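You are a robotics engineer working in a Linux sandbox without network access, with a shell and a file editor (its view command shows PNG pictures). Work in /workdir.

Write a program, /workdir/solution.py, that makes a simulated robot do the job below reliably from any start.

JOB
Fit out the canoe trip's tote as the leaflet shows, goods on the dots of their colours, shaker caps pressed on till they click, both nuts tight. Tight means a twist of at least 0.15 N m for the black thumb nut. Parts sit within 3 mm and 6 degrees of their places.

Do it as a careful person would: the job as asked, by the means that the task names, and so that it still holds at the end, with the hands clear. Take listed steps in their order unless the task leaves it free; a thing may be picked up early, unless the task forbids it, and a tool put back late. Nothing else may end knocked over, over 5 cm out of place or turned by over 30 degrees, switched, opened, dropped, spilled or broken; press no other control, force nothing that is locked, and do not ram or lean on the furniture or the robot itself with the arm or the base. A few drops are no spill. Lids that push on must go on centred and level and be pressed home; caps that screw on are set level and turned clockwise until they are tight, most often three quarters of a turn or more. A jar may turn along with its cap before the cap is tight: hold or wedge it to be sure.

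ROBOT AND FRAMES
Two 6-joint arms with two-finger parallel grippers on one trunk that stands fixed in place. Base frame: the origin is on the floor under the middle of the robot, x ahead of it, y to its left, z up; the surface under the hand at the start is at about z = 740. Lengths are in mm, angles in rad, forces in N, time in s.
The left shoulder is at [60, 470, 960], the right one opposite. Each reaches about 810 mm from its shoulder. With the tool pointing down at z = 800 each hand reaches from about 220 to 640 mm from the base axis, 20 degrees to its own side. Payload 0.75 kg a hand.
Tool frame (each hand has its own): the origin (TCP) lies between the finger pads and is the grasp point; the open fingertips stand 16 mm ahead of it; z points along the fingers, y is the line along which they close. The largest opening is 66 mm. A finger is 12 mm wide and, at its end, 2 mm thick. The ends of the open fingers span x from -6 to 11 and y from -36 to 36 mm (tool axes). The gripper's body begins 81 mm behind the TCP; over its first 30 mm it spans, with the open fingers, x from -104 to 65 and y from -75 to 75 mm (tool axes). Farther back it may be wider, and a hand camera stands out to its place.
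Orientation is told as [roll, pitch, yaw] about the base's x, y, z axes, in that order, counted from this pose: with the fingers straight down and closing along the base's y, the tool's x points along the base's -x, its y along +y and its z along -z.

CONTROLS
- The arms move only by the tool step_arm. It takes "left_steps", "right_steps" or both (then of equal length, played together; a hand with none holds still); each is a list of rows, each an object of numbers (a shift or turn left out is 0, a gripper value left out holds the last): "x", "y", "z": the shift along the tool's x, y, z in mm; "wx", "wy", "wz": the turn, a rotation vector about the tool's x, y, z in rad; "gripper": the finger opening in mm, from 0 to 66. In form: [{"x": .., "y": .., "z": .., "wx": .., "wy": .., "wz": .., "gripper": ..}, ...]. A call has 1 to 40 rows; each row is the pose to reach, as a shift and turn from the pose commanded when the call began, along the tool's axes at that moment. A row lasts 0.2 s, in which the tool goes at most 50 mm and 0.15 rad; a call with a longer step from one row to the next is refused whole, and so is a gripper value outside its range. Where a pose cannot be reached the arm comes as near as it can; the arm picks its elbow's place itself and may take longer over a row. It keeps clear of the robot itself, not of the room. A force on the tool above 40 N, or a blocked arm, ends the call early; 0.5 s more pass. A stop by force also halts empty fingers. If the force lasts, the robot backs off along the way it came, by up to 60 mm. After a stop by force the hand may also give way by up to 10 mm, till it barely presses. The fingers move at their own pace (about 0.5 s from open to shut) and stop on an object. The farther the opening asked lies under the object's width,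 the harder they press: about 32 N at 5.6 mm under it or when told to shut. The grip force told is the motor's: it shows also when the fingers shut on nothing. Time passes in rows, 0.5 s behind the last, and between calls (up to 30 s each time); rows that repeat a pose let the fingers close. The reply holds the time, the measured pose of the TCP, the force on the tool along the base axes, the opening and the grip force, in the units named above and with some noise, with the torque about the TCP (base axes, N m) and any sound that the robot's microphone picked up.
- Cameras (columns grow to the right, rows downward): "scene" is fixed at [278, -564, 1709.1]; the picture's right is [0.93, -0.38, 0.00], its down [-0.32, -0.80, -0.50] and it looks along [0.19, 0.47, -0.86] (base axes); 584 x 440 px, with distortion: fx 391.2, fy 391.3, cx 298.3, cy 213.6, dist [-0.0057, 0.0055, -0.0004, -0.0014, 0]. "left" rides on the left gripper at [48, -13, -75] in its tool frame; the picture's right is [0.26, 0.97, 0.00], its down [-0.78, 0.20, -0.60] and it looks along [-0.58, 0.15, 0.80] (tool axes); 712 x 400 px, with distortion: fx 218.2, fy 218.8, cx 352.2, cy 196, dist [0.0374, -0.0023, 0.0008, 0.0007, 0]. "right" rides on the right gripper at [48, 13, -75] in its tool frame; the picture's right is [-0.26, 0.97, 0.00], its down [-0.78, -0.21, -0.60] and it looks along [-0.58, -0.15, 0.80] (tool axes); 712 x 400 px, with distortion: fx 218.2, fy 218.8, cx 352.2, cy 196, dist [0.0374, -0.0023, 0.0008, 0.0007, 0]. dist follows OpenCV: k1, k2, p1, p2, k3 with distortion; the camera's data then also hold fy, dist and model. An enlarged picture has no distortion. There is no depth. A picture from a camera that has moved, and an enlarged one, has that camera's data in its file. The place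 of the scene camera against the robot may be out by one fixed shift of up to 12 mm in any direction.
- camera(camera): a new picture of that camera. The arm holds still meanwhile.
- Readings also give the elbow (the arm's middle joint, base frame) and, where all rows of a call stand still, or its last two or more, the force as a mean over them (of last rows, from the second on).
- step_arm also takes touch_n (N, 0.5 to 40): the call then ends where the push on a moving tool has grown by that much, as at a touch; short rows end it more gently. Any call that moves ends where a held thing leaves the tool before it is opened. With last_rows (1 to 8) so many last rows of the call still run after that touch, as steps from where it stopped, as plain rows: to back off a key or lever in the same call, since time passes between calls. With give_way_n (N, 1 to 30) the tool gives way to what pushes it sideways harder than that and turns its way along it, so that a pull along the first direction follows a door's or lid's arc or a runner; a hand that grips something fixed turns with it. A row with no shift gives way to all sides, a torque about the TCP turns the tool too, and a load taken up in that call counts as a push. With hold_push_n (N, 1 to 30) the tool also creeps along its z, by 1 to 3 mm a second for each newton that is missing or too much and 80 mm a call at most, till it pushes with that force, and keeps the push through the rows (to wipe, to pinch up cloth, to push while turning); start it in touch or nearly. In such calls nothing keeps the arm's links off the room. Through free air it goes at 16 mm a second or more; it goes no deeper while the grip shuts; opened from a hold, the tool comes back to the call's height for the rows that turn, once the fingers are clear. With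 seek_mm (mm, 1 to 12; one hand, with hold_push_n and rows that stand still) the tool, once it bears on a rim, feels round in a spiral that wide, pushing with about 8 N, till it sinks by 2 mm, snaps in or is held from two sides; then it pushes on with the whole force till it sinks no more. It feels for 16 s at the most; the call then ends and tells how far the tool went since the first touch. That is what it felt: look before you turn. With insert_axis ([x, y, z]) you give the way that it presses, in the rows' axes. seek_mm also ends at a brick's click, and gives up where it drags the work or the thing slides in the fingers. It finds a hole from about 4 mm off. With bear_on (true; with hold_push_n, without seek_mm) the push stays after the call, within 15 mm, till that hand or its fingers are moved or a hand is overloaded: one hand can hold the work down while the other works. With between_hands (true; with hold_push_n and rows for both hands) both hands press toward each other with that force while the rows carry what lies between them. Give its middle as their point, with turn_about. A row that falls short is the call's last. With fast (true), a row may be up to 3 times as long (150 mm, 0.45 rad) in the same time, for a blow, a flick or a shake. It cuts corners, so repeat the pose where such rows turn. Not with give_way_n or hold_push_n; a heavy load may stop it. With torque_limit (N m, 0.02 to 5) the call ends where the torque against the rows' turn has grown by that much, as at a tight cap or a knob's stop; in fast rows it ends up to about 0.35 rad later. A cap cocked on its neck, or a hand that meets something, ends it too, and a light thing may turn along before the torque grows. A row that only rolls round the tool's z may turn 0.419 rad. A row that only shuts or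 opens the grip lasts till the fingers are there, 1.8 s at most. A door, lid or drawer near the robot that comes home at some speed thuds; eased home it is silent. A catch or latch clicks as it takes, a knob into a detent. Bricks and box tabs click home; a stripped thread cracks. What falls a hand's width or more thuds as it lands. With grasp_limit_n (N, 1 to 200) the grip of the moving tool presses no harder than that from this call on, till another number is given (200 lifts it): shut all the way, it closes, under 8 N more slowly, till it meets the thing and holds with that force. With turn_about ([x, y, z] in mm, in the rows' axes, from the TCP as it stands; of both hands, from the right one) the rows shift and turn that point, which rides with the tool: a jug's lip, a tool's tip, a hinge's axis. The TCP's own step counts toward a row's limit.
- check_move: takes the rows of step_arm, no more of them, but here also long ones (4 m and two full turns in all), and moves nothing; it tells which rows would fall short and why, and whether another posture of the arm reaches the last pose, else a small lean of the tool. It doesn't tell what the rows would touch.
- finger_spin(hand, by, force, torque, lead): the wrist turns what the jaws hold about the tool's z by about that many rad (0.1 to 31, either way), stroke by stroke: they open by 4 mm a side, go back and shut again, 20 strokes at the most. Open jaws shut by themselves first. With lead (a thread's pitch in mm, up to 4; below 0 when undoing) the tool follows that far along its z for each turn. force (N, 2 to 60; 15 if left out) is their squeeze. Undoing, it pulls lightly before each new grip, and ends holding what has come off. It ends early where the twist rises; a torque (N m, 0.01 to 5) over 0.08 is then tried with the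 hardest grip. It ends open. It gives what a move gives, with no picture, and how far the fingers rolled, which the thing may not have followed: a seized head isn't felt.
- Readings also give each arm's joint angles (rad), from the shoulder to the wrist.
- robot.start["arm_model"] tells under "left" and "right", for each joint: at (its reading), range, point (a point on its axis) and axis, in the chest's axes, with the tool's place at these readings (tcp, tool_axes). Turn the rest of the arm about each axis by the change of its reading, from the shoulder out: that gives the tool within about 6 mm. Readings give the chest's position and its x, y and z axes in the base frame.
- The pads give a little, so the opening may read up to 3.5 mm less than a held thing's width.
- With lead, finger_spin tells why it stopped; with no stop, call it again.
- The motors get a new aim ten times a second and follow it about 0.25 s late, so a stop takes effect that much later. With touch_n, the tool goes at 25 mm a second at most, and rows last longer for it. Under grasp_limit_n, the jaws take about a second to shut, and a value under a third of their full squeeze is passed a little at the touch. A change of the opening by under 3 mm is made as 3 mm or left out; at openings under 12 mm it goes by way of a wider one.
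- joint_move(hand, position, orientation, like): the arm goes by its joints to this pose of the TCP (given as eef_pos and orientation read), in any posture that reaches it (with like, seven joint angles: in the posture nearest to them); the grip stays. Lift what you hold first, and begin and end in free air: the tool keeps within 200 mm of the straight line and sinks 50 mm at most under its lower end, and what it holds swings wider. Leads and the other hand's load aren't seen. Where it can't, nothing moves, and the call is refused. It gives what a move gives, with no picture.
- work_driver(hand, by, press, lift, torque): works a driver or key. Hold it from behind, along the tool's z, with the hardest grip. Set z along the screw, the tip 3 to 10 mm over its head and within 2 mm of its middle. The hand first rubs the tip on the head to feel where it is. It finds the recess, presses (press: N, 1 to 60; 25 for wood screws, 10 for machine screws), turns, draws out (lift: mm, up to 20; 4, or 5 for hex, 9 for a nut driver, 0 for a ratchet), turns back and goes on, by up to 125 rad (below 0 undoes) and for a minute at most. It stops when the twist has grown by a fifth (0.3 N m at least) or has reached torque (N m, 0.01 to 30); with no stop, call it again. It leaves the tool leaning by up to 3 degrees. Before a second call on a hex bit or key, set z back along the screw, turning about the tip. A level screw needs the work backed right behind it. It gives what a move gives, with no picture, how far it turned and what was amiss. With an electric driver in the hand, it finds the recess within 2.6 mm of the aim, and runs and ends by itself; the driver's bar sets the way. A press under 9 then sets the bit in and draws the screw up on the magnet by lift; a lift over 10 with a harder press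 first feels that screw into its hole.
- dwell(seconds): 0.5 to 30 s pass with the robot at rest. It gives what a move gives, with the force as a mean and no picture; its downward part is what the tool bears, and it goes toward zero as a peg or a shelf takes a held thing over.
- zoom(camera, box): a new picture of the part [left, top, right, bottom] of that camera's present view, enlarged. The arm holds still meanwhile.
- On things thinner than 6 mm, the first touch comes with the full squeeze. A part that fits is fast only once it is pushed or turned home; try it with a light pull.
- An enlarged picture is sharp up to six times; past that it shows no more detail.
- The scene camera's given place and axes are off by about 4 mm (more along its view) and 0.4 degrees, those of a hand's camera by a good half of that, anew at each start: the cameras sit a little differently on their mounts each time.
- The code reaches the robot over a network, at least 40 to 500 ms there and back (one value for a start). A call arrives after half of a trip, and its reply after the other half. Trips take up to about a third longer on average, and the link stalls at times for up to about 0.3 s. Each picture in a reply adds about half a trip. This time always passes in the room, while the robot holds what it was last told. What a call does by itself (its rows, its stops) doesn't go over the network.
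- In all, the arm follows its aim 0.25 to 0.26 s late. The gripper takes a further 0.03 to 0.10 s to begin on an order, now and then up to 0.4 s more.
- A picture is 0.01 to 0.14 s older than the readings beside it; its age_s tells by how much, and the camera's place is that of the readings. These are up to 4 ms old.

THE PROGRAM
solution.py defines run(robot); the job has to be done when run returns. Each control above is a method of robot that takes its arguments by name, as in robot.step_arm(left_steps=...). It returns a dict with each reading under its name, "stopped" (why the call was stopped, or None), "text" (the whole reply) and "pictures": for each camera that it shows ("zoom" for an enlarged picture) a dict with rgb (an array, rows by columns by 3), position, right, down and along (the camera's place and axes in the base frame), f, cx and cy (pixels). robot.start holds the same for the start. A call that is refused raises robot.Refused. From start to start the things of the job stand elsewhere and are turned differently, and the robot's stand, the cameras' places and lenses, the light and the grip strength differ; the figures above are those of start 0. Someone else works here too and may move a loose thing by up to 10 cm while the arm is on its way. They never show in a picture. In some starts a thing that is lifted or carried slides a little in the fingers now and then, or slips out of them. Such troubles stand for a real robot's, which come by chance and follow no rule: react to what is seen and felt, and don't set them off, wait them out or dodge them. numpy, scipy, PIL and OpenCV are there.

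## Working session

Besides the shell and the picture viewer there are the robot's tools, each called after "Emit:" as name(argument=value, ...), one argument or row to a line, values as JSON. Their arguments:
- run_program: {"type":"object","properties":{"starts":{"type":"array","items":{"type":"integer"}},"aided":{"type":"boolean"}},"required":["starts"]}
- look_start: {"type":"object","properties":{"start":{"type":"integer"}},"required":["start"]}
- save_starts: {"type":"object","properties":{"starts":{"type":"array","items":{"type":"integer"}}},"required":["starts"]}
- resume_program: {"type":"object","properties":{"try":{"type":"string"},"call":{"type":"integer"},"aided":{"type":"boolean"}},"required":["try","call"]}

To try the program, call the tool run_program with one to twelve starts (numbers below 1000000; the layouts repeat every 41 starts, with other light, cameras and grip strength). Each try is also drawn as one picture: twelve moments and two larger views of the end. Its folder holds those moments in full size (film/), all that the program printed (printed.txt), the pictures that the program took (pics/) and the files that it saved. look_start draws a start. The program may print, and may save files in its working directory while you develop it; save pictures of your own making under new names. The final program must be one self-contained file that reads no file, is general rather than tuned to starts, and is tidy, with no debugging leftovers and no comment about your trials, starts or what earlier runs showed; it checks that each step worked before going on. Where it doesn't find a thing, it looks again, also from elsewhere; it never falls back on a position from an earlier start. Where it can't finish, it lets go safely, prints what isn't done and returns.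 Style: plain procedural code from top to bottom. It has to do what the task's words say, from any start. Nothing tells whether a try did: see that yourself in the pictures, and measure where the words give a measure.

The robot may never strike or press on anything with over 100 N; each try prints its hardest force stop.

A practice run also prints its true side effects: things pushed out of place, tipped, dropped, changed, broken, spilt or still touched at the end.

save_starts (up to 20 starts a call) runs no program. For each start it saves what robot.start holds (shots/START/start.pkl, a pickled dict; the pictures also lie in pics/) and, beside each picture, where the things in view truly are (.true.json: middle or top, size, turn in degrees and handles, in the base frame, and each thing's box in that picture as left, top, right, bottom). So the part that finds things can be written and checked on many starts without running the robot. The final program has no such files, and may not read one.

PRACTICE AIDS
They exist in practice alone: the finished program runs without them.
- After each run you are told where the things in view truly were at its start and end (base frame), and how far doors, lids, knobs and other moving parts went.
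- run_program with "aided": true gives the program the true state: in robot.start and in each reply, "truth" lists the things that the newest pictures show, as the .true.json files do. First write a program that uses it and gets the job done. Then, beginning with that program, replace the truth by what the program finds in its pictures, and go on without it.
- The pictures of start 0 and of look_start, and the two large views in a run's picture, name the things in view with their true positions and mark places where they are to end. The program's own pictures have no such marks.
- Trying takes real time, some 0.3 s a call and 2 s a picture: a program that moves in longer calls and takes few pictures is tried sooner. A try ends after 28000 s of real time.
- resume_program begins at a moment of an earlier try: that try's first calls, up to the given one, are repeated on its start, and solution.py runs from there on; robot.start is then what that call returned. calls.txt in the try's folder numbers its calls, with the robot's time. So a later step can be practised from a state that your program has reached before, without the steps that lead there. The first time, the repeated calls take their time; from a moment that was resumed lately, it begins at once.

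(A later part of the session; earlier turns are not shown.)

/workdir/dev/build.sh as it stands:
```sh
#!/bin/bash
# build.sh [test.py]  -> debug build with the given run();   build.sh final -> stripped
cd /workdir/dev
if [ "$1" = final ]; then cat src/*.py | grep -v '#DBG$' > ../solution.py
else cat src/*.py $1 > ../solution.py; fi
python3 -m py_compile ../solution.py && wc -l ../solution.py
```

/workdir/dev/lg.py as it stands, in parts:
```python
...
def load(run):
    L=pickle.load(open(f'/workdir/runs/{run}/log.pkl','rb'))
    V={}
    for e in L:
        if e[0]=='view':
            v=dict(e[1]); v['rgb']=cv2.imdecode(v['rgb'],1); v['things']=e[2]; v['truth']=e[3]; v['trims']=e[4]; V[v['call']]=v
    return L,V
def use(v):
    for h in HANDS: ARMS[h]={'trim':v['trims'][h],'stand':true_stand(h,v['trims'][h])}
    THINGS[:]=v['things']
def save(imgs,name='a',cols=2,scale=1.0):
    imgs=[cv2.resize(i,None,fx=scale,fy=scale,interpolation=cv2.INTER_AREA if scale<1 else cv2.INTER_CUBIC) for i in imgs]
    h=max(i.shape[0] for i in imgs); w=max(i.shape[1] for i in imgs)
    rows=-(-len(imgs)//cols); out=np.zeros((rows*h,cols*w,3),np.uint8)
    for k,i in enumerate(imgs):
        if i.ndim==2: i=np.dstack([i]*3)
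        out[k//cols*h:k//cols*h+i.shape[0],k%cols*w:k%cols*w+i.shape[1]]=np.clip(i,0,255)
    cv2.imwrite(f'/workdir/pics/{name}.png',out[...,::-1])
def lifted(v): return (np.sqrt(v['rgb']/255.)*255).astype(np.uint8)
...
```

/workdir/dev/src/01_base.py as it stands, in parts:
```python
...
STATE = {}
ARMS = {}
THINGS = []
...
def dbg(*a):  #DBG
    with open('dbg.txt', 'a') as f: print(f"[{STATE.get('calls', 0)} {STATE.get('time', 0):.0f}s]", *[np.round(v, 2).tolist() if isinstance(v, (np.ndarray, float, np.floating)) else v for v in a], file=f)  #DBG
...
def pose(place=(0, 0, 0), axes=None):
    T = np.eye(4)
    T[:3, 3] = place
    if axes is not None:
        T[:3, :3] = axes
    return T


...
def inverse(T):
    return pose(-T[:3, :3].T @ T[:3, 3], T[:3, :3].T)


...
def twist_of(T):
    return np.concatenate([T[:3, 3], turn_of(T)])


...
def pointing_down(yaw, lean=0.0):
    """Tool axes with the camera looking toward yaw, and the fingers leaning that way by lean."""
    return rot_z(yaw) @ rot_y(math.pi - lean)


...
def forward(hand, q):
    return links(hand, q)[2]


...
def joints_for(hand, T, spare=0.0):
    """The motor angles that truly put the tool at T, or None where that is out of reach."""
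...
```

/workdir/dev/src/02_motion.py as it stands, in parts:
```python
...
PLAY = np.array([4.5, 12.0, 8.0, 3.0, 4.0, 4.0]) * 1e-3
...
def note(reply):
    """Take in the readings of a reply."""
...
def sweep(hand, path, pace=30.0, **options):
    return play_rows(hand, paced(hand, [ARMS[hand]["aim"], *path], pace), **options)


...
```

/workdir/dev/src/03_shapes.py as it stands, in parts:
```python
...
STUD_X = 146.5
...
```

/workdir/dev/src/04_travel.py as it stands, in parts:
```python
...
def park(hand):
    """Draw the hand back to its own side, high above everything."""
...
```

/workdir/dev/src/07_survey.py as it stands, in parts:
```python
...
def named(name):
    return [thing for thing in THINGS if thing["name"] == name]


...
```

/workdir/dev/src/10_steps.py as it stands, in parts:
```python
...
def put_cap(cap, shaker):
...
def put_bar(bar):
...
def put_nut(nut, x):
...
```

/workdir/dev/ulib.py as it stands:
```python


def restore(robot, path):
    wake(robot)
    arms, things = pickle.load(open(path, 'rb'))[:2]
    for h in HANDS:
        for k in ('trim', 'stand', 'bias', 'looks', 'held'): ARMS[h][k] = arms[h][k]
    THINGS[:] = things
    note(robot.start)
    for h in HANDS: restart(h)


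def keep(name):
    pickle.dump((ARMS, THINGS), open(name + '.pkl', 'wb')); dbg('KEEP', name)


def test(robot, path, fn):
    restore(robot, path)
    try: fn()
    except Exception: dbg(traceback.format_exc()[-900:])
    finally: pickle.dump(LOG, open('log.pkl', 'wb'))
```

```bash
cd /workdir/runs/016_start4; grep -v -E "other|  fit " dbg.txt | sed -E 's/\[\[([0-9.]+, [0-9.]+)\](, \[[0-9., ]+\])*\]/[\1]/; s/ sd .*//' | cut -c1-150 | tail -n +12
```

```text
[30 170s] plan short divider left 0.23 6.0 None [427.06, -9.13]
[41 192s]     settle left 5 1.16 [-0.4]
[42 194s]   gripped short divider 3.9 [1.23, -0.04, -0.33, 0.01, 0.01, -0.04]
[47 205s]     held short divider [0.83, 428.0] slid [0.15, 0.13, -0.29, -0.14, -0.15, -0.03]
[54 217s]     settle left 6 2.17 [-1.08, -1.05]
[55 218s] lower 50.0 50.49 [-0.09, 0.48, 50.49, 0.18, -0.04, -0.31] [0.9, -0.9, 0.8]
[56 219s] lower 38 39.89 [-0.07, 0.33, 39.89, 0.19, -0.22, -0.4] [0.6, -0.5, 2.3]
[57 221s] lower 20 20.83 [-0.78, 0.29, 20.83, 0.31, -0.11, -0.22] [0.7, -0.3, 1.0]
[58 222s] lower 5 6.8 [-0.69, 0.26, 6.8, 0.21, -0.24, -0.31] [0.4, -1.8, 1.1]
[59 223s] lower -3 0.5 [-0.66, 0.2, 0.5, 0.22, -0.24, -0.18] [-0.2, 0.9, 5.1]
[61 227s] plan short divider left 0.12 -0.0 None [427.41, 56.57]
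[70 245s]     settle left 3 0.52 [-0.98]
[71 246s]   gripped short divider 3.9 [0.57, 0.71, 0.31, -0.02, -0.13, -0.14]
[76 259s]     held short divider [0.88, 425.0] slid [0.39, 0.19, 0.33, -0.09, 0.29, -0.14]
[83 272s]     settle left 6 2.57 [-1.98, -2.55]
[84 273s] lower 50.0 51.39 [-0.7, -0.53, 51.39, -0.09, -0.01, 0.05] [1.4, -1.1, 1.7]
[85 274s] lower 38 39.9 [-0.51, 0.0, 39.9, -0.18, -0.3, -0.02] [2.2, -1.1, 2.4]
[86 276s] lower 20 21.03 [-0.43, 0.18, 21.03, -0.07, -0.25, -0.09] [0.0, -0.5, 1.5]
[87 277s] lower 5 4.2 [-0.62, 0.37, 4.2, 0.17, -0.13, 0.01] [-0.5, 1.3, 0.7]
[88 278s] lower -3 0.82 [-0.18, -0.1, 0.82, -0.05, -0.26, 0.02] [2.0, -0.2, 3.3]
[90 281s] plan short divider left 0.21 -6.0 None [428.04, 122.71]
[97 297s]     settle left 1 0.97 [-0.24]
[98 298s]   gripped short divider 3.9 [-1.13, 0.19, -0.16, 0.19, -0.25, -0.29]
[103 312s]     held short divider [0.89, 426.0] slid [-0.19, 0.22, 0.1, 0.12, 0.25, -0.3]
[107 318s]     settle left 3 0.49 [0.33, 0.39]
[108 319s] lower 50.0 50.17 [-0.15, -0.95, 50.17, 0.05, 0.08, -0.02] [0.8, -1.1, 2.0]
[109 320s] lower 38 38.8 [-0.2, -0.54, 38.8, 0.11, 0.14, 0.01] [0.1, -0.2, 2.1]
[110 322s] lower 20 18.99 [-0.49, -0.12, 18.99, 0.12, 0.13, 0.06] [1.3, -0.7, 1.3]
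[111 323s] lower 5 4.57 [-0.58, -0.3, 4.57, 0.25, 0.13, 0.09] [0.3, -1.0, 0.9]
[112 324s] lower -3 0.37 [-0.37, -0.47, 0.37, 0.25, 0.13, 0.09] [-0.8, 1.8, 7.6]
[114 328s] KEEP s2
[114 328s] plan syrup flask right 1.15 30.0 None [460.68, 89.34]
[122 345s]     settle right 3 0.72 [0.19]
[123 346s]   gripped syrup flask 47.6 [0.96, 0.35, 0.31, 0.39, 0.11, 0.59]
[126 353s]     held syrup flask [0.69, 332.0] slid [0.27, -0.05, 0.19, 0.06, 0.0, -0.04]
[134 366s]     settle right 6 1.13 [-1.43]
[135 367s] lower 0.79 [2.41, -1.05, 0.78, 0.02, -0.42, -0.23] [1.4, 1.9, 6.3]
[139 373s] check [(np.float32(0.65271366), 215)] [1.33, -1.02, 0.5, -0.05, 0.26, 0.0]
[139 373s] plan soap flask right 0.43 18.0 None [460.46, 22.5]
[148 388s]     settle right 5 0.96 [-0.07]
[149 389s]   gripped soap flask 48.1 [-0.07, -1.78, 0.35, 0.19, -0.02, 0.43]
[152 397s]     held soap flask [0.57, 342.0] slid [0.08, -0.07, 0.48, -0.32, 0.29, 0.1]
[160 410s]     settle right 6 1.09 [-0.17]
[161 411s] lower 0.07 [0.07, 0.5, 0.07, 0.08, -0.01, 0.11] [2.0, 2.7, 7.4]
[165 417s] check [(np.float32(0.6888631), 287)] [-0.32, 0.24, 0.37, -0.04, 0.16, -0.0]
[165 417s] plan oil flask right 0.0 -0.0 True [259.43, -199.82]
[171 429s]     settle right 2 0.39 [-1.11]
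[172 430s]   gripped oil flask 48.1 [0.86, -0.83, -0.8, -0.05, 0.3, 0.35]
[175 435s]     held oil flask [0.59, 356.0] slid [0.08, -0.05, 0.44, -0.12, -0.13, -0.0]
[179 442s] plan oil flask left 1.19 36.0 True [557.71, 201.47]
[185 457s]     settle left 1 0.4 [1.14]
[186 459s]   gripped oil flask 47.8 [0.88, -0.58, 0.89, 0.24, 0.02, 0.34]
[190 470s]     held oil flask [0.72, 288.0] slid [-0.7, 0.08, 0.91, 0.11, -0.81, -0.08]
[194 476s] plan oil flask left 0.17 -6.0 None [461.76, 154.7]
[200 486s]     settle left 2 0.48 [0.63]
[201 487s]   gripped oil flask 48.1 [0.11, 0.59, 0.66, 0.01, 0.33, 0.1]
[204 491s]     held oil flask [0.67, 310.0] slid [0.11, 0.1, 0.65, -0.01, 0.02, 0.0]
[210 501s]     settle left 4 0.79 [1.38]
[211 502s] lower 0.42 [-0.48, 0.49, 0.42, 0.04, 0.11, -0.15] [2.2, -1.5, 8.3]
[215 506s] check [(np.float32(0.65246433), 194)] [-0.6, 1.1, 0.52, -0.12, 0.13, -0.0]
[215 506s] plan match tin right 0.49 24.0 True [509.75, -273.74]
[223 523s]     settle right 3 0.75 [0.16]
[224 525s]   gripped match tin 45.8 [-0.46, 0.56, 1.35, -0.18, -0.31, 0.3]
[227 531s]     held match tin [0.7, 328.0] slid [-1.09, -0.05, 0.54, -0.25, -0.31, 0.11]
[231 537s] plan match tin right 0.46 6.0 None [459.9, -42.76]
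[237 545s]     settle right 2 0.52 [0.23]
[238 546s]   gripped match tin 45.3 [-0.54, -0.5, 0.98, 0.03, -0.03, 0.2]
[241 552s]     held match tin [0.74, 297.0] slid [0.28, -0.04, 0.38, -0.02, 0.13, 0.0]
[248 565s]     settle right 5 0.54 [-0.33]
[249 566s] lower -0.07 [-0.27, -0.1, -0.07, 0.14, -0.01, -0.16] [-4.0, -3.8, 2.4]
[253 571s] check [(np.float32(0.8130778), 202)] [-0.89, -0.63, 0.08, 0.04, -0.01, -0.0]
[253 571s] plan pepper shaker left 0.55 18.0 None [394.68, 89.2]
[264 592s]     settle left 6 0.78 [0.22]
[265 594s]   gripped pepper shaker 46.7 [0.12, -1.11, 0.39, 0.0, -0.03, 0.18]
[268 600s]     held pepper shaker [0.7, 348.0] slid [-0.53, 0.34, 0.25, -0.36, 0.16, 0.12]
[271 605s]     settle left 1 0.51 [0.39]
[272 606s] lower -0.0 [1.11, -0.09, -0.01, -0.06, -0.38, 0.01] [-0.2, -0.5, 4.3]
[276 612s] check [(np.float32(0.6459266), 302)] [1.12, 0.1, 0.22, -0.09, -0.01, -0.0]
[276 612s] plan cinnamon shaker right 0.63 18.0 None [394.64, 23.88]
[286 631s]     settle right 5 0.57 [1.4]
[287 632s]   gripped cinnamon shaker 46.2 [2.35, -0.9, 2.08, 0.34, 0.43, -0.02]
[290 640s]     held cinnamon shaker [0.66, 362.0] slid [0.3, -0.09, -0.3, -0.36, 0.79, 0.12]
[298 653s]     settle right 6 0.32 [-0.88]
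[299 654s] lower 0.49 [0.85, -0.02, 0.49, 0.06, -0.18, -0.04] [-1.8, -0.7, 9.4]
[303 659s] check [(np.float32(0.63421565), 285)] [0.36, -0.11, 0.37, 0.1, 0.17, 0.0]
[303 659s] plan salt shaker right 0.0 -0.0 True [259.43, -199.82]
[311 676s]     settle right 4 1.18 [-0.12]
[312 678s]   gripped salt shaker 46.2 [-1.11, -0.7, 0.08, 0.25, 0.11, 0.01]
[315 682s]     held salt shaker [0.61, 399.0] slid [0.35, -0.1, 0.58, -0.02, 0.05, -0.01]
[319 689s] plan salt shaker left 1.78 36.0 None [395.44, 155.28]
[327 706s]     settle left 3 1.17 [0.66]
[328 708s]   gripped salt shaker 46.2 [1.47, 0.45, 1.71, -0.02, 0.14, 0.13]
[331 715s]     held salt shaker [0.67, 342.0] slid [-0.17, 0.17, -0.14, 0.22, -0.0, -0.16]
[337 725s]     settle left 4 1.0 [1.31]
[338 726s] lower -0.01 [1.27, -0.1, -0.01, 0.13, -0.46, -0.28] [-6.1, 6.6, 8.0]
[342 730s] check [(np.float32(0.7413875), 233)] [0.95, 0.04, 0.37, -0.03, 0.15, -0.0]
[342 730s] plan chili shaker right 0.49 6.0 None [393.91, -41.67]
[350 746s]     settle right 3 0.22 [-1.54]
[351 748s]   gripped chili shaker 46.5 [-0.56, -0.54, -0.6, -0.04, -0.26, 0.29]
[354 755s]     held chili shaker [0.73, 365.0] slid [-0.01, -0.09, 0.1, 0.22, 0.05, -0.03]
[359 763s]     settle right 3 0.28 [0.19]
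[360 764s] lower 0.35 [0.77, -0.65, 0.35, 0.06, -0.38, -0.22] [-1.4, -2.3, 4.1]
[364 769s] check [(np.float32(0.734532), 283)] [0.54, -0.8, 0.03, -0.14, 0.14, -0.0]
[364 769s] KEEP s3
```

```bash
cd /workdir/dev; cat > u5.py <<'EOF'


def main():
    tote = named("tote")[0]
    shakers = [t for t in THINGS if t['kind'] == 'shaker']
    for cap, shaker in zip(named('cap'), shakers):
        put_cap(cap, shaker)
    keep('s4')
    put_bar(named('bar')[0])
    keep('s5')
    for nut, x in zip(named('nut'), (-STUD_X, STUD_X)):
        put_nut(nut, x)
    keep('s6')
    park('left'); park('right')


def run(robot):
    test(robot, '/workdir/runs/016_start4/s3.pkl', main)
EOF
./build.sh "ulib.py u5.py"; tail -2 ../runs/016_start4/calls.txt
cat > /workdir/dev/d.sh <<'EOF'
#!/bin/bash
# d.sh run [extra grep -v pattern]
grep -v -E "${2:-XXXX}" /workdir/runs/$1/dbg.txt | sed -E 's/\[\[([0-9.]+, [0-9.]+)\](, \[[0-9., ]+\])*\]/[\1]/; s/ sd .*//; s/np.float32//; s/ +/ /g' | cut -c1-${W:-170}
EOF
chmod +x d.sh
```

```text
1685 ../solution.py
444 769.4 s step_arm
445 769.5 s zoom
```

Emit:
resume_program(
  try="016_start4",
  call=445,
)

```text
start 4: the program ran to its end; ended at 979 s after 123 calls; force stops 0; side effects: tb handle is still touched; picture: runs/017_start4/film.png
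truly, at the start (base frame, mm): plywood tote middle [429.0, 55.0, 828.0], turned -91.0 degrees; long divider middle [420.0, 270.0, 778.0], turned 0.0 degrees; short divider middle [420.0, 310.0, 778.0], turned 0.0 degrees; short divider middle [420.0, 350.0, 778.0], turned 0.0 degrees; short divider middle [420.0, 390.0, 778.0], turned 0.0 degrees; salt shaker middle [436.0, -265.0, 782.0], turned -25.0 degrees; pepper shaker middle [588.0, 95.0, 782.0], turned -56.0 degrees; cinnamon shaker middle [677.0, -338.0, 782.0], turned 11.0 degrees; chili shaker middle [536.0, -208.0, 782.0], turned -29.0 degrees; oil flask middle [368.0, -390.0, 797.0], turned 2.0 degrees; syrup flask middle [462.0, -141.0, 797.0], turned -5.0 degrees; soap flask middle [508.0, -364.0, 797.0], turned -173.0 degrees; match tin middle [648.0, -190.0, 787.0], turned -157.0 degrees; carrying bar middle [286.0, 84.0, 748.0], turned 93.0 degrees; shaker cap middle [306.0, -138.0, 747.0], turned -161.0 degrees; shaker cap middle [325.0, -465.0, 747.0], turned -172.0 degrees
truly, at the end (base frame, mm): plywood tote middle [429.0, 55.0, 828.0], turned -91.0 degrees; long divider middle [429.0, 55.0, 779.0], turned -91.0 degrees; short divider middle [428.0, -11.0, 779.0], turned -1.0 degrees; short divider middle [429.0, 55.0, 779.0], turned -1.0 degrees; short divider middle [430.0, 121.0, 779.0], turned -1.0 degrees; salt shaker middle [399.0, 153.0, 791.0], turned 35.0 degrees; pepper shaker middle [398.0, 88.0, 791.0], turned -65.0 degrees; cinnamon shaker middle [397.0, 24.0, 791.0], turned 51.0 degrees; chili shaker middle [395.0, -44.0, 791.0], turned -50.0 degrees; oil flask middle [465.0, 154.0, 806.0], turned 56.0 degrees; syrup flask middle [465.0, 89.0, 806.0], turned -6.0 degrees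; soap flask middle [462.0, 23.0, 806.0], turned -134.0 degrees; match tin middle [460.0, -45.0, 796.0], turned -138.0 degrees; carrying bar middle [287.0, 81.0, 753.0], turned 92.0 degrees; shaker cap middle [399.0, 154.0, 832.0], turned -102.0 degrees; shaker cap middle [399.0, 89.0, 832.0], turned -51.0 degrees
```

```bash
cd /workdir/dev; W=330 ./d.sh 017_start4 "other|  fit "
```

```text
[1 770s] plan cap left 1.2 24.0 None [395.78, 155.2]
[8 785s] settle left 2 1.06 [0.21]
[9 786s] gripped cap 46.7 [-0.28, -0.03, -0.28, -0.06, -0.36, 0.22]
[12 793s] held cap [0.95, 167.0] slid [-1.49, 0.34, -0.34, -0.09, -0.37, 0.04]
[14 796s] settle left 1 0.35 [-0.06]
[15 798s] lower 8 8.15 [-0.15, 0.04, 8.15, -0.44, -0.06, -0.07] [0.3, -0.8, 1.8] 46.7
[16 799s] lower 4 3.85 [0.26, -0.01, 3.85, -0.28, 0.05, -0.39] [-0.2, -0.1, 1.9] 46.7
[17 800s] lower 0 1.46 [0.61, -0.29, 1.47, -0.22, -0.07, -0.47] [-0.9, -0.8, 2.4] 46.7
[18 801s] lower -3 1.38 [1.81, -0.21, 1.38, -0.41, -0.49, -0.45] [-1.1, -1.3, 9.5] 46.7
[19 802s] lower -6 1.39 [2.56, -0.7, 1.39, -0.5, -0.79, -0.49] [-1.6, 1.6, 10.5] 46.7
[20 804s] lower -9 1.7 [4.01, -1.41, 1.71, -0.73, -1.2, -0.49] [-2.3, 1.3, 14.0] 46.7
[24 809s] check [((0.78790754), 207)] [1.59, -0.4, 1.36, 0.31, -0.04, -0.0]
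[24 809s] plan cap right 0.45 -0.0 None [393.32, -42.96]
[32 823s] settle right 3 0.73 [-1.17]
[33 825s] gripped cap 46.5 [0.06, -1.11, -0.06, -0.0, 0.06, -0.0]
[36 833s] held cap [0.78, 190.0] slid [0.21, -0.12, -0.28, -0.01, 0.32, -0.0]
[43 844s] settle right 6 1.1 [0.27]
[44 845s] lower 8 7.92 [0.29, 0.17, 7.92, -0.14, 0.21, -0.23] [-4.1, -4.8, 0.3] 46.5
[45 847s] lower 4 2.91 [0.35, -0.19, 2.91, -0.08, 0.32, -0.44] [-0.9, -0.7, 1.6] 46.5
[46 848s] lower 0 1.91 [0.8, 0.51, 1.91, 0.15, 0.26, -0.44] [1.3, 3.3, 8.8] 46.5
[47 849s] lower -3 1.81 [0.85, 0.69, 1.81, 0.27, 0.21, -0.44] [0.2, 2.1, 11.8] 46.5
[48 849s] lower -6 1.81 [0.97, 0.93, 1.81, 0.44, 0.2, -0.38] [-0.5, 0.4, 13.5] 46.5
[49 850s] lower -9 1.71 [1.03, 1.25, 1.71, 0.55, 0.2, -0.44] [-1.4, -2.1, 14.4] 46.5
[53 855s] check [((0.8275079), 158)] [0.44, 0.72, 2.49, 0.24, 0.25, -0.0]
[53 855s] plan cap right 1.1 -24.0 None [395.66, 88.86]
[60 869s] settle right 3 0.37 [-0.82]
[61 870s] gripped cap 46.0 [0.7, -0.95, -0.38, -0.09, 0.03, 0.42]
[64 880s] held cap [0.87, 111.0] slid [0.47, 0.31, 0.46, -0.04, 0.04, -0.01]
[71 892s] settle right 6 1.38 [-4.82]
[72 893s] lower 8 6.7 [0.45, 1.39, 6.69, 0.35, -0.31, -0.07] [-3.0, -8.9, 0.4] 46.0
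[73 894s] lower 4 6.55 [-1.05, 0.45, 6.54, 0.09, 0.1, -0.17] [0.8, -0.4, 2.1] 46.0
[74 896s] lower 0 4.48 [-1.67, 0.25, 4.47, 0.1, 0.33, -0.17] [0.4, -0.3, 3.8] 46.0
[75 896s] lower -3 4.9 [-2.69, -0.51, 4.89, -0.05, 0.5, -0.21] [0.0, 0.2, 4.3] 46.0
[76 897s] lower -6 4.33 [-3.38, -0.19, 4.32, 0.0, 0.73, -0.06] [-1.4, -3.3, 6.3] 46.0
[77 898s] lower -9 4.5 [-5.12, -0.85, 4.48, -0.09, 1.19, -0.06] [-2.1, -5.1, 9.3] 46.0
[81 904s] check [((0.8919278), 128)] [-1.46, 0.05, 4.73, 1.78, 0.45, 0.0]
[81 904s] plan cap right 0.41 6.0 None [395.01, 23.8]
[90 923s] settle right 4 1.4 [-0.28]
[91 924s] gripped cap 46.5 [-0.59, -2.23, 0.67, 0.02, 0.43, 0.28]
[94 931s] held cap [0.82, 197.0] slid [0.13, -0.08, -0.25, -0.08, -0.17, 0.0]
[101 943s] settle right 6 2.45 [-0.63]
[102 944s] lower 8 12.17 [4.04, 0.34, 12.16, -0.04, -0.27, -0.46] [-4.3, -6.4, -0.2] 46.5
[103 946s] lower 4 4.17 [3.45, -0.01, 4.16, -0.03, -0.27, -0.49] [3.7, 5.7, 6.2] 46.5
[104 947s] lower 0 4.17 [3.83, -0.03, 4.16, -0.1, -0.56, -0.6] [2.0, 3.4, 8.5] 46.5
[105 948s] lower -3 4.36 [4.59, 0.04, 4.35, 0.01, -0.91, -0.57] [0.9, 4.4, 12.1] 46.5
[106 948s] lower -6 4.36 [5.11, 0.01, 4.35, 0.0, -1.19, -0.56] [1.4, 2.2, 11.5] 46.5
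[107 949s] lower -9 4.36 [5.25, -0.05, 4.35, -0.0, -1.42, -0.55] [0.6, 1.7, 12.4] 46.5
[111 955s] check [((0.6397661), 200)] [0.32, 1.12, 8.7, -2.99, -0.39, 0.0]
[111 955s] KEEP s4
[111 955s] plan bar left 0.02 -0.0 None [427.23, 55.81]
[123 978s] settle left 6 3.31 [0.55]
[124 979s] gripped bar 15.0 [-1.2, 0.72, 1.51, 0.37, 0.22, 0.3]
[124 979s] Traceback (most recent call last):
 File "solution.py", line 1665, in test
 try: fn()
 ~~^^
 File "solution.py", line 1676, in main
 put_bar(named('bar')[0])
 ~~~~~~~^^^^^^^^^^^^^^^^^
 File "solution.py", line 1610, in put_bar
 hand, seat = fetch(bar, tote, pose((0, 0, POST)), 10.0, 45.0)
 ~~~~~^^^^^^^^^^^^^^^^^^^^^^^^^^^^^^^^^^^^^^^^^^^
 File "solution.py", line 1542, in fetch
 take(thing, plan)
 ~~~~^^^^^^^^^^^^^
 File "solution.py", line 1496, in take
 raise Trouble(f"the {thing['name']} isn't in the fingers")
<run_path>.Trouble: the bar isn't in the fingers
```

```bash
cd /workdir/dev; ls ../runs/017_start4/film ../runs/017_start4/pics | head -40; python3 -W ignore - <<'EOF'
from lg import *
L,V=load('017_start4'); print(list(V))
ims=[]
for c in list(V)[-4:]:
    v=V[c]; use(v); ims.append(lifted(v))
save(ims)
EOF
```

```text
../runs/017_start4/film:
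00_124s.png
01_151s.png
02_189s.png
03_225s.png
04_268s.png
05_342s.png
06_403s.png
07_502s.png
08_590s.png
09_694s.png
10_862s.png
11_979s.png

../runs/017_start4/pics:
499_zoom.json
499_zoom.png
503_zoom.json
503_zoom.png
510_zoom.json
510_zoom.png
522_zoom.json
522_zoom.png
527_zoom.json
527_zoom.png
535_zoom.json
535_zoom.png
552_zoom.json
552_zoom.png
556_zoom.json
556_zoom.png
564_zoom.json
564_zoom.png
581_zoom.json
581_zoom.png
586_zoom.json
586_zoom.png
595_zoom.json
595_zoom.png
612_zoom.json
[5, 12, 24, 28, 36, 53, 56, 64, 81, 85, 94, 111, 115]
```

View /workdir/pics/a.png

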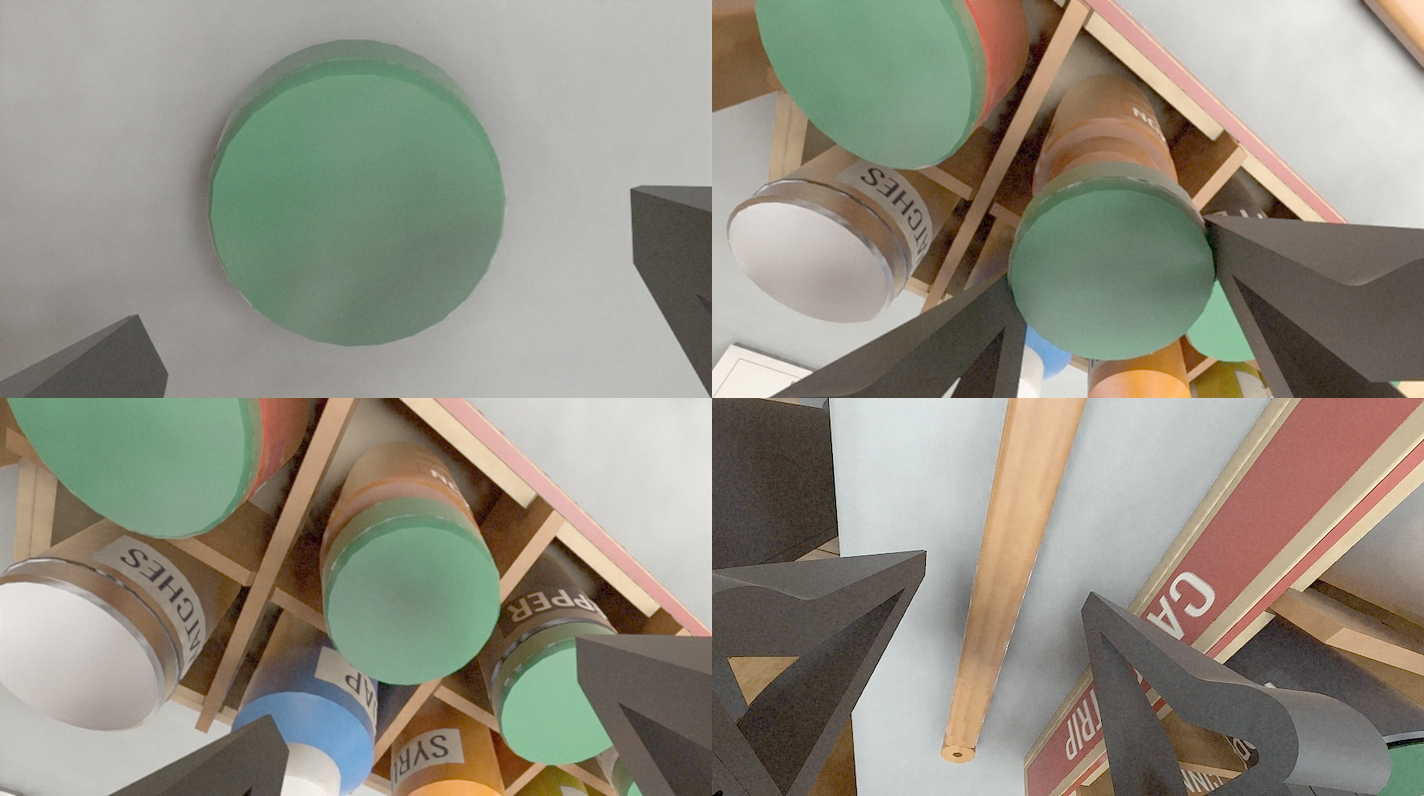

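View /workdir/runs/017_start4/film.png

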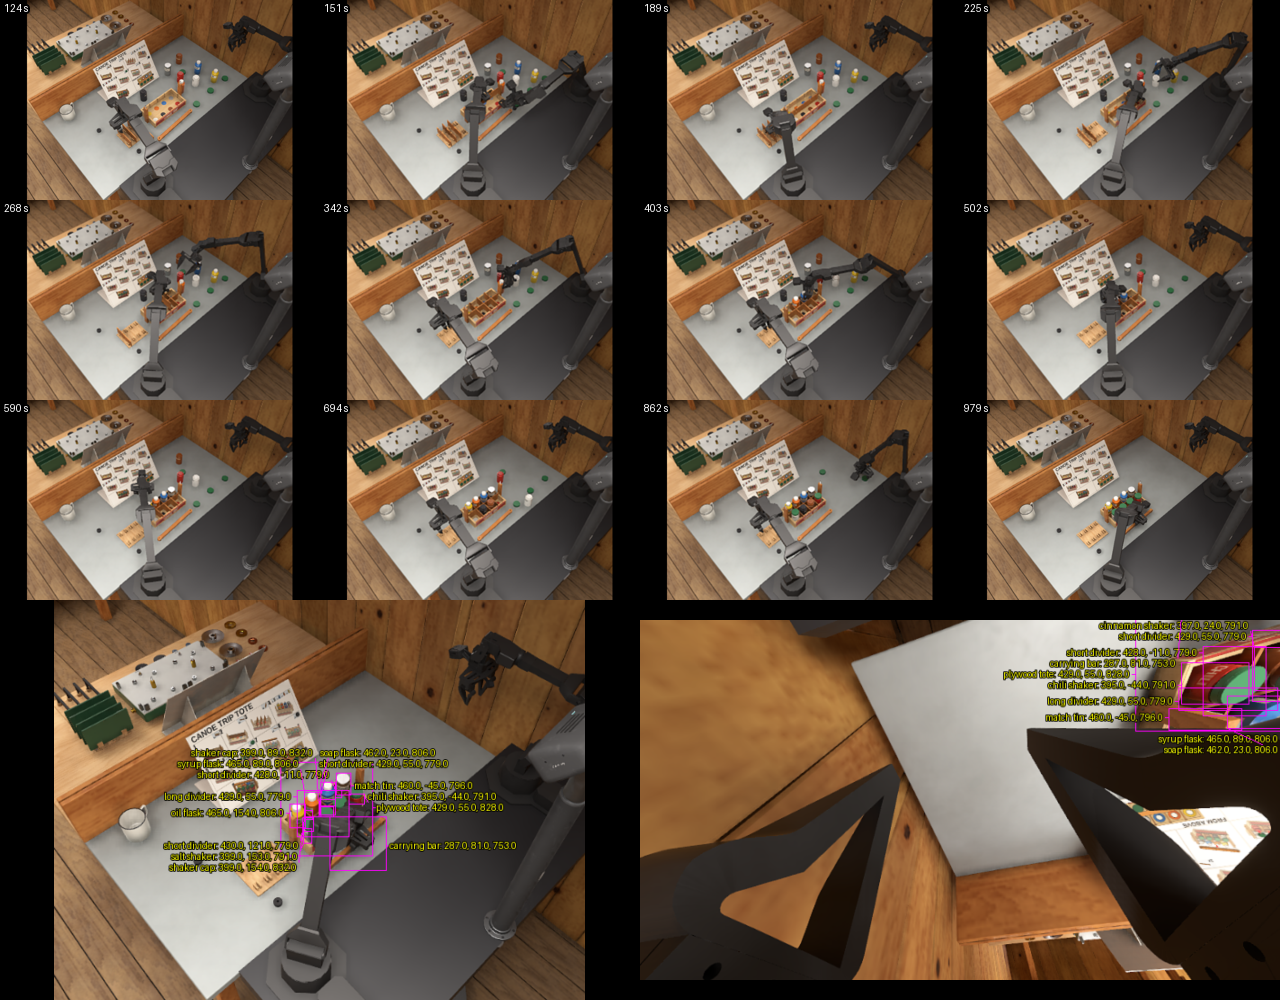

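```bash
cd /workdir/dev; cat > u6.py <<'EOF'


def raw(hand, cmds):
    """rows to these absolute commanded joints"""
    c0 = STATE['cmd']; start = inverse(forward(hand, c0))
    rows = [dict(zip(("x", "y", "z", "wx", "wy", "wz"), map(float, twist_of(start @ forward(hand, c))))) for c in cmds]
    note(STATE['robot'].step_arm(**{hand + '_steps': rows}))
    STATE['cmd'] = cmds[-1]
    return ARMS[hand]['q'].copy()


def main():
    hand = 'left'; out = {}
    sweep(hand, [joints_for(hand, pose((430, 90, 960), pointing_down(-0.8, 0.2)))])
    q0 = ARMS[hand]['q'].copy(); STATE['cmd'] = q0.copy()
    A = np.array([10, 22, 16, 10, 10, 10]) * 1e-3
    seq = list(np.linspace(0, 1, 8)) + list(np.linspace(1, -1, 30)) + list(np.linspace(-1, 1, 30))
    out['slow'] = [(A * s, raw(hand, [q0 + A * s]) - q0) for s in seq]
    rng = np.random.default_rng(0)
    for name, back, prof in (('r1', 1.0, (1, 1, 0.0)), ('r3', 1.0, (1, 1, 0.6, 0.25, 0.0)), ('r1big', 2.0, (1, 1, 0.0))):
        out[name] = []
        for k in range(16):
            d = rng.uniform(-2, 2, 6) * 1e-3
            out[name].append((d, raw(hand, [q0 + d - 2 * A * back * p * np.array([0.8, 1, 1, 0.7, 0.8, 0.8]) for p in prof]) - q0))
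    out['dither'] = []
    for k in range(16):
        d = rng.uniform(-3, 3, 6) * 1e-3
        out['dither'].append((d, raw(hand, [q0 + d + PLAY * a * (-1) ** i for i, a in enumerate(np.linspace(2.6, 0.8, 14))] + [q0 + d]) - q0))
    pickle.dump(out, open('fr.pkl', 'wb'))


def run(robot):
    test(robot, '/workdir/runs/014_start4/state2.pkl', main)
EOF
./build.sh "ulib.py u6.py"
```

```text
1700 ../solution.py
```

Emit:
resume_program(
  try="014_start4",
  call=82,
)

```text
start 4: the program ran to its end; ended at 184 s after 70 calls; force stops 0; side effects: none; picture: runs/018_start4/film.png
truly, at the start (base frame, mm): plywood tote middle [429.0, 55.0, 828.0], turned -91.0 degrees; long divider middle [420.0, 270.0, 778.0], turned 0.0 degrees; short divider middle [420.0, 310.0, 778.0], turned 0.0 degrees; short divider middle [420.0, 350.0, 778.0], turned 0.0 degrees; short divider middle [420.0, 390.0, 778.0], turned 0.0 degrees; salt shaker middle [436.0, -265.0, 782.0], turned -25.0 degrees; pepper shaker middle [588.0, 95.0, 782.0], turned -56.0 degrees; cinnamon shaker middle [677.0, -338.0, 782.0], turned 11.0 degrees; chili shaker middle [536.0, -208.0, 782.0], turned -29.0 degrees; oil flask middle [368.0, -390.0, 797.0], turned 2.0 degrees; syrup flask middle [462.0, -141.0, 797.0], turned -5.0 degrees; soap flask middle [508.0, -364.0, 797.0], turned -173.0 degrees; match tin middle [648.0, -190.0, 787.0], turned -157.0 degrees; carrying bar middle [286.0, 84.0, 748.0], turned 93.0 degrees; shaker cap middle [306.0, -138.0, 747.0], turned -161.0 degrees; shaker cap middle [325.0, -465.0, 747.0], turned -172.0 degrees
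truly, at the end (base frame, mm): plywood tote middle [429.0, 55.0, 828.0], turned -91.0 degrees; long divider middle [420.0, 270.0, 778.0], turned 0.0 degrees; short divider middle [420.0, 310.0, 778.0], turned 0.0 degrees; short divider middle [420.0, 350.0, 778.0], turned 0.0 degrees; short divider middle [420.0, 390.0, 778.0], turned 0.0 degrees; salt shaker middle [436.0, -265.0, 782.0], turned -25.0 degrees; pepper shaker middle [588.0, 95.0, 782.0], turned -56.0 degrees; cinnamon shaker middle [677.0, -338.0, 782.0], turned 11.0 degrees; chili shaker middle [536.0, -208.0, 782.0], turned -29.0 degrees; oil flask middle [368.0, -390.0, 797.0], turned 2.0 degrees; syrup flask middle [462.0, -141.0, 797.0], turned -5.0 degrees; soap flask middle [508.0, -364.0, 797.0], turned -173.0 degrees; match tin middle [648.0, -190.0, 787.0], turned -157.0 degrees; carrying bar middle [286.0, 84.0, 748.0], turned 93.0 degrees; shaker cap middle [306.0, -138.0, 747.0], turned -161.0 degrees; shaker cap middle [325.0, -465.0, 747.0], turned -172.0 degrees
```

```bash
cd /workdir/dev; cat > plt.py <<'EOF'
import numpy as np,cv2
def plot(series,w=330,h=260,title='',line=False):
    im=np.full((h,w,3),255,np.uint8); P=np.vstack(series); lo,hi=P.min(0),P.max(0); hi=np.maximum(hi,lo+1e-6)
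    cols=[(200,0,0),(0,130,0),(0,0,220),(150,0,150),(0,150,150),(120,120,0)]
    f=lambda p:(int(30+(p[0]-lo[0])/(hi[0]-lo[0])*(w-40)),int(h-20-(p[1]-lo[1])/(hi[1]-lo[1])*(h-40)))
    for s,c in zip(series,cols*3):
        for p in s: cv2.circle(im,f(p),2,c,-1)
        if line: cv2.polylines(im,[np.array([f(p) for p in s])],False,c,1)
    cv2.putText(im,f"{title} x {lo[0]:.1f}..{hi[0]:.1f} y {lo[1]:.1f}..{hi[1]:.1f}",(3,12),0,0.42,(0,0,0),1); cv2.rectangle(im,(0,0),(w-1,h-1),(0,0,0),1)
    return im
EOF
python3 -W ignore - <<'EOF'
from lg import *; from plt import plot
o=pickle.load(open('/workdir/runs/018_start4/fr.pkl','rb'))
a=np.array(o['slow'])*1e3
save([plot([a[:,:,j]],title=f'q{j+1}',line=True) for j in range(6)],cols=3)
np.set_printoptions(precision=2,suppress=True)
for k in o:
    if k!='slow':
        a=np.array(o[k])*1e3; e=a[:,1]-a[:,0]; print(k,'mean',e.mean(0),'sd',e.std(0))
EOF
```

```text
Traceback (most recent call last):
  File "<stdin>", line 2, in <module>
FileNotFoundError: [Errno 2] No such file or directory: '/workdir/runs/018_start4/fr.pkl'
```

View /workdir/pics/a.png

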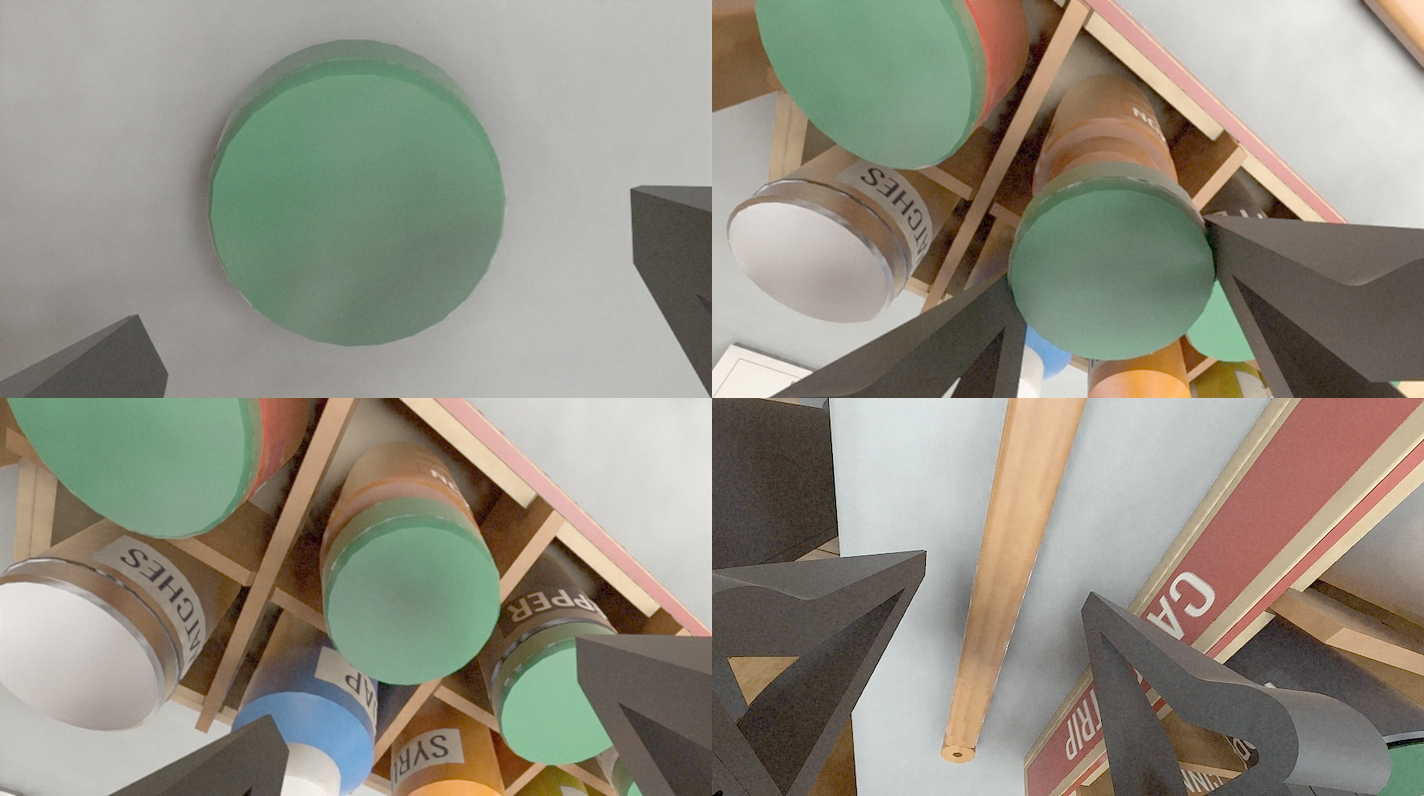

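```bash
cd /workdir/dev; tail -3 ../runs/018_start4/dbg.txt | cut -c1-300; sed -i 's/q0 + d - 2 \* A \* back \* p/q0 + d - 1.5 * A * back * p/; s/(.r1big., 2.0, (1, 1, 0.0))/("r1big", 1.5, (0.5, 1, 1, 0.5, 0.0))/' u6.py; sed -i 's/\*\*{hand + ._steps.: rows}))/**{hand + "_steps": rows}, fast=bool(STATE.get("fast"))))/' u6.py; python3 - <<'EOF'
p='/workdir/dev/u6.py'; s=open(p).read()
s=s.replace("    rng = np.random.default_rng(0)\n","    pickle.dump(out, open('fr.pkl', 'wb'))\n    rng = np.random.default_rng(0)\n    raw(hand, [q0])\n")
s=s.replace("('r1', 1.0, (1, 1, 0.0))","('r1', 1.0, (0.5, 1, 1, 0.0))").replace("(1, 1, 0.6, 0.25, 0.0)","(0.5, 1, 1, 0.6, 0.25, 0.0)").replace("np.linspace(2.6, 0.8, 14)","np.linspace(1.9, 0.8, 14)")
s=s.replace(', fast=bool(STATE.get("fast"))','')
open(p,'w').write(s)
EOF
./build.sh "ulib.py u6.py"
```

```text
Refused: row 1 steps farther than a row can; nothing moved

1702 ../solution.py
```

Emit:
resume_program(
  try="014_start4",
  call=82,
)

```text
start 4: the program ran to its end; ended at 320 s after 134 calls; force stops 0; side effects: none; picture: runs/019_start4/film.png
truly, at the start (base frame, mm): plywood tote middle [429.0, 55.0, 828.0], turned -91.0 degrees; long divider middle [420.0, 270.0, 778.0], turned 0.0 degrees; short divider middle [420.0, 310.0, 778.0], turned 0.0 degrees; short divider middle [420.0, 350.0, 778.0], turned 0.0 degrees; short divider middle [420.0, 390.0, 778.0], turned 0.0 degrees; salt shaker middle [436.0, -265.0, 782.0], turned -25.0 degrees; pepper shaker middle [588.0, 95.0, 782.0], turned -56.0 degrees; cinnamon shaker middle [677.0, -338.0, 782.0], turned 11.0 degrees; chili shaker middle [536.0, -208.0, 782.0], turned -29.0 degrees; oil flask middle [368.0, -390.0, 797.0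], turned 2.0 degrees; syrup flask middle [462.0, -141.0, 797.0], turned -5.0 degrees; soap flask middle [508.0, -364.0, 797.0], turned -173.0 degrees; match tin middle [648.0, -190.0, 787.0], turned -157.0 degrees; carrying bar middle [286.0, 84.0, 748.0], turned 93.0 degrees; shaker cap middle [306.0, -138.0, 747.0], turned -161.0 degrees; shaker cap middle [325.0, -465.0, 747.0], turned -172.0 degrees
truly, at the end (base frame, mm): plywood tote middle [429.0, 55.0, 828.0], turned -91.0 degrees; long divider middle [420.0, 270.0, 778.0], turned 0.0 degrees; short divider middle [420.0, 310.0, 778.0], turned 0.0 degrees; short divider middle [420.0, 350.0, 778.0], turned 0.0 degrees; short divider middle [420.0, 390.0, 778.0], turned 0.0 degrees; salt shaker middle [436.0, -265.0, 782.0], turned -25.0 degrees; pepper shaker middle [588.0, 95.0, 782.0], turned -56.0 degrees; cinnamon shaker middle [677.0, -338.0, 782.0], turned 11.0 degrees; chili shaker middle [536.0, -208.0, 782.0], turned -29.0 degrees; oil flask middle [368.0, -390.0, 797.0], turned 2.0 degrees; syrup flask middle [462.0, -141.0, 797.0], turned -5.0 degrees; soap flask middle [508.0, -364.0, 797.0], turned -173.0 degrees; match tin middle [648.0, -190.0, 787.0], turned -157.0 degrees; carrying bar middle [286.0, 84.0, 748.0], turned 93.0 degrees; shaker cap middle [306.0, -138.0, 747.0], turned -161.0 degrees; shaker cap middle [325.0, -465.0, 747.0], turned -172.0 degrees
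```

```bash
cd /workdir/dev; tail -2 ../runs/019_start4/dbg.txt | cut -c1-300; python3 -W ignore - <<'EOF'
from lg import *; from plt import plot
o=pickle.load(open('/workdir/runs/019_start4/fr.pkl','rb'))
a=np.array(o['slow'])*1e3
save([plot([a[:,:,j]],title=f'q{j+1}',line=True) for j in range(6)],cols=3)
np.set_printoptions(precision=2,suppress=True)
for k in o:
    if k!='slow':
        a=np.array(o[k])*1e3; e=a[:,1]-a[:,0]; print(k,'mean',e.mean(0),'sd',e.std(0))
EOF
```

```text
r1 mean [ -3.93  -1.75 -12.04  -0.99 -11.69 -10.74] sd [1.85 4.28 7.18 1.83 5.15 3.58]
r3 mean [ -4.67  -2.06 -11.41   1.4  -10.66 -12.52] sd [1.38 2.71 4.37 1.75 4.16 1.79]
r1big mean [ -1.87  -1.97 -12.56  -2.87 -11.12  -9.83] sd [2.86 5.14 8.84 2.08 4.73 4.56]
dither mean [  1.83  14.09  -5.2   -1.95 -11.12  -3.41] sd [1.99 3.05 4.98 1.26 5.79 3.19]tail: cannot open '../runs/019_start4/dbg.txt' for reading: No such file or directory
```

View /workdir/pics/a.png

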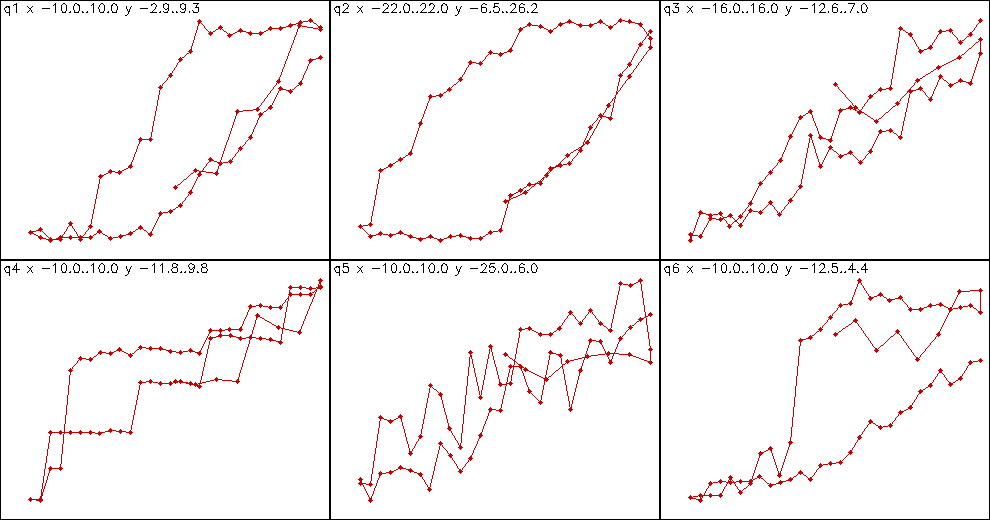

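```bash
cd /workdir/dev; python3 -W ignore - <<'EOF'
from lg import *; from plt import plot
o=pickle.load(open('/workdir/runs/019_start4/fr.pkl','rb'))
np.set_printoptions(precision=1,suppress=True,linewidth=200)
for k in ('r3','dither'):
    a=np.array(o[k])*1e3; e=a[:,1]-a[:,0]; print(k); print(e.T)
EOF
sed -n 84,90p ../runs/019_start4/calls.txt
```

```text
r3
[[ -6.   -6.9  -1.7  -4.4  -4.4  -3.9  -3.5  -5.9  -5.2  -4.7  -6.2  -2.7  -5.7  -3.2  -5.9  -4.3]
 [  3.7  -8.5  -2.5  -1.6  -3.1  -0.8  -1.6  -4.7  -2.6   1.7  -2.6  -1.5  -2.8  -2.1   0.9  -4.9]
 [-22.1   0.6 -11.5 -14.5  -8.5 -14.4 -13.5 -12.2 -11.4 -10.4 -11.3 -12.9  -9.6 -10.  -12.   -8.8]
 [  2.6   2.6   0.8   2.4   2.4   2.9   3.2   2.5  -1.4  -0.8   2.6  -0.9   0.1  -2.1   2.6   2.9]
 [ -3.4 -18.  -16.6  -7.4 -14.4  -7.9  -8.9  -7.5 -13.8  -8.4 -11.  -11.  -14.6 -13.8  -3.7 -10.3]
 [-14.3 -16.7 -13.5 -12.5 -13.3 -11.9 -11.4  -9.3 -12.3 -11.  -14.8 -14.1 -11.  -11.1 -10.9 -12.4]]
dither
[[ -2.2  -1.2   2.9   2.9  -0.7  -0.    4.    2.    2.    2.2   3.4   3.    2.4   4.4  -0.1   4.4]
 [  8.1  15.4  17.5  15.   15.8  16.8  18.7  16.6  14.5  12.    7.4  15.   13.7  15.   11.1  12.9]
 [ -0.2 -11.7 -14.8  -0.3  -9.9  -8.1  -8.9  -4.9   0.4  -1.4 -11.9  -5.9  -2.6  -0.9   1.9  -4.1]
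 [  1.   -1.5  -2.7  -2.9  -1.3  -2.3  -2.8  -4.3  -0.2  -2.2  -1.5  -2.   -3.9  -0.9  -1.7  -2.1]
 [ -5.   -5.2  -8.8 -14.6  -4.5  -8.8 -10.   -9.8 -16.8 -19.6  -1.5 -14.4 -18.   -4.8 -17.  -19.2]
 [-11.4  -7.8  -1.   -0.3  -5.4  -5.2  -0.8  -1.7  -3.   -2.6  -3.1  -1.3  -1.2  -2.2  -8.    0.4]]
84 128.8 s step_arm
85 129.6 s step_arm
86 130.4 s step_arm
87 131.2 s step_arm
88 132.0 s step_arm
89 132.8 s step_arm
90 133.6 s step_arm
```

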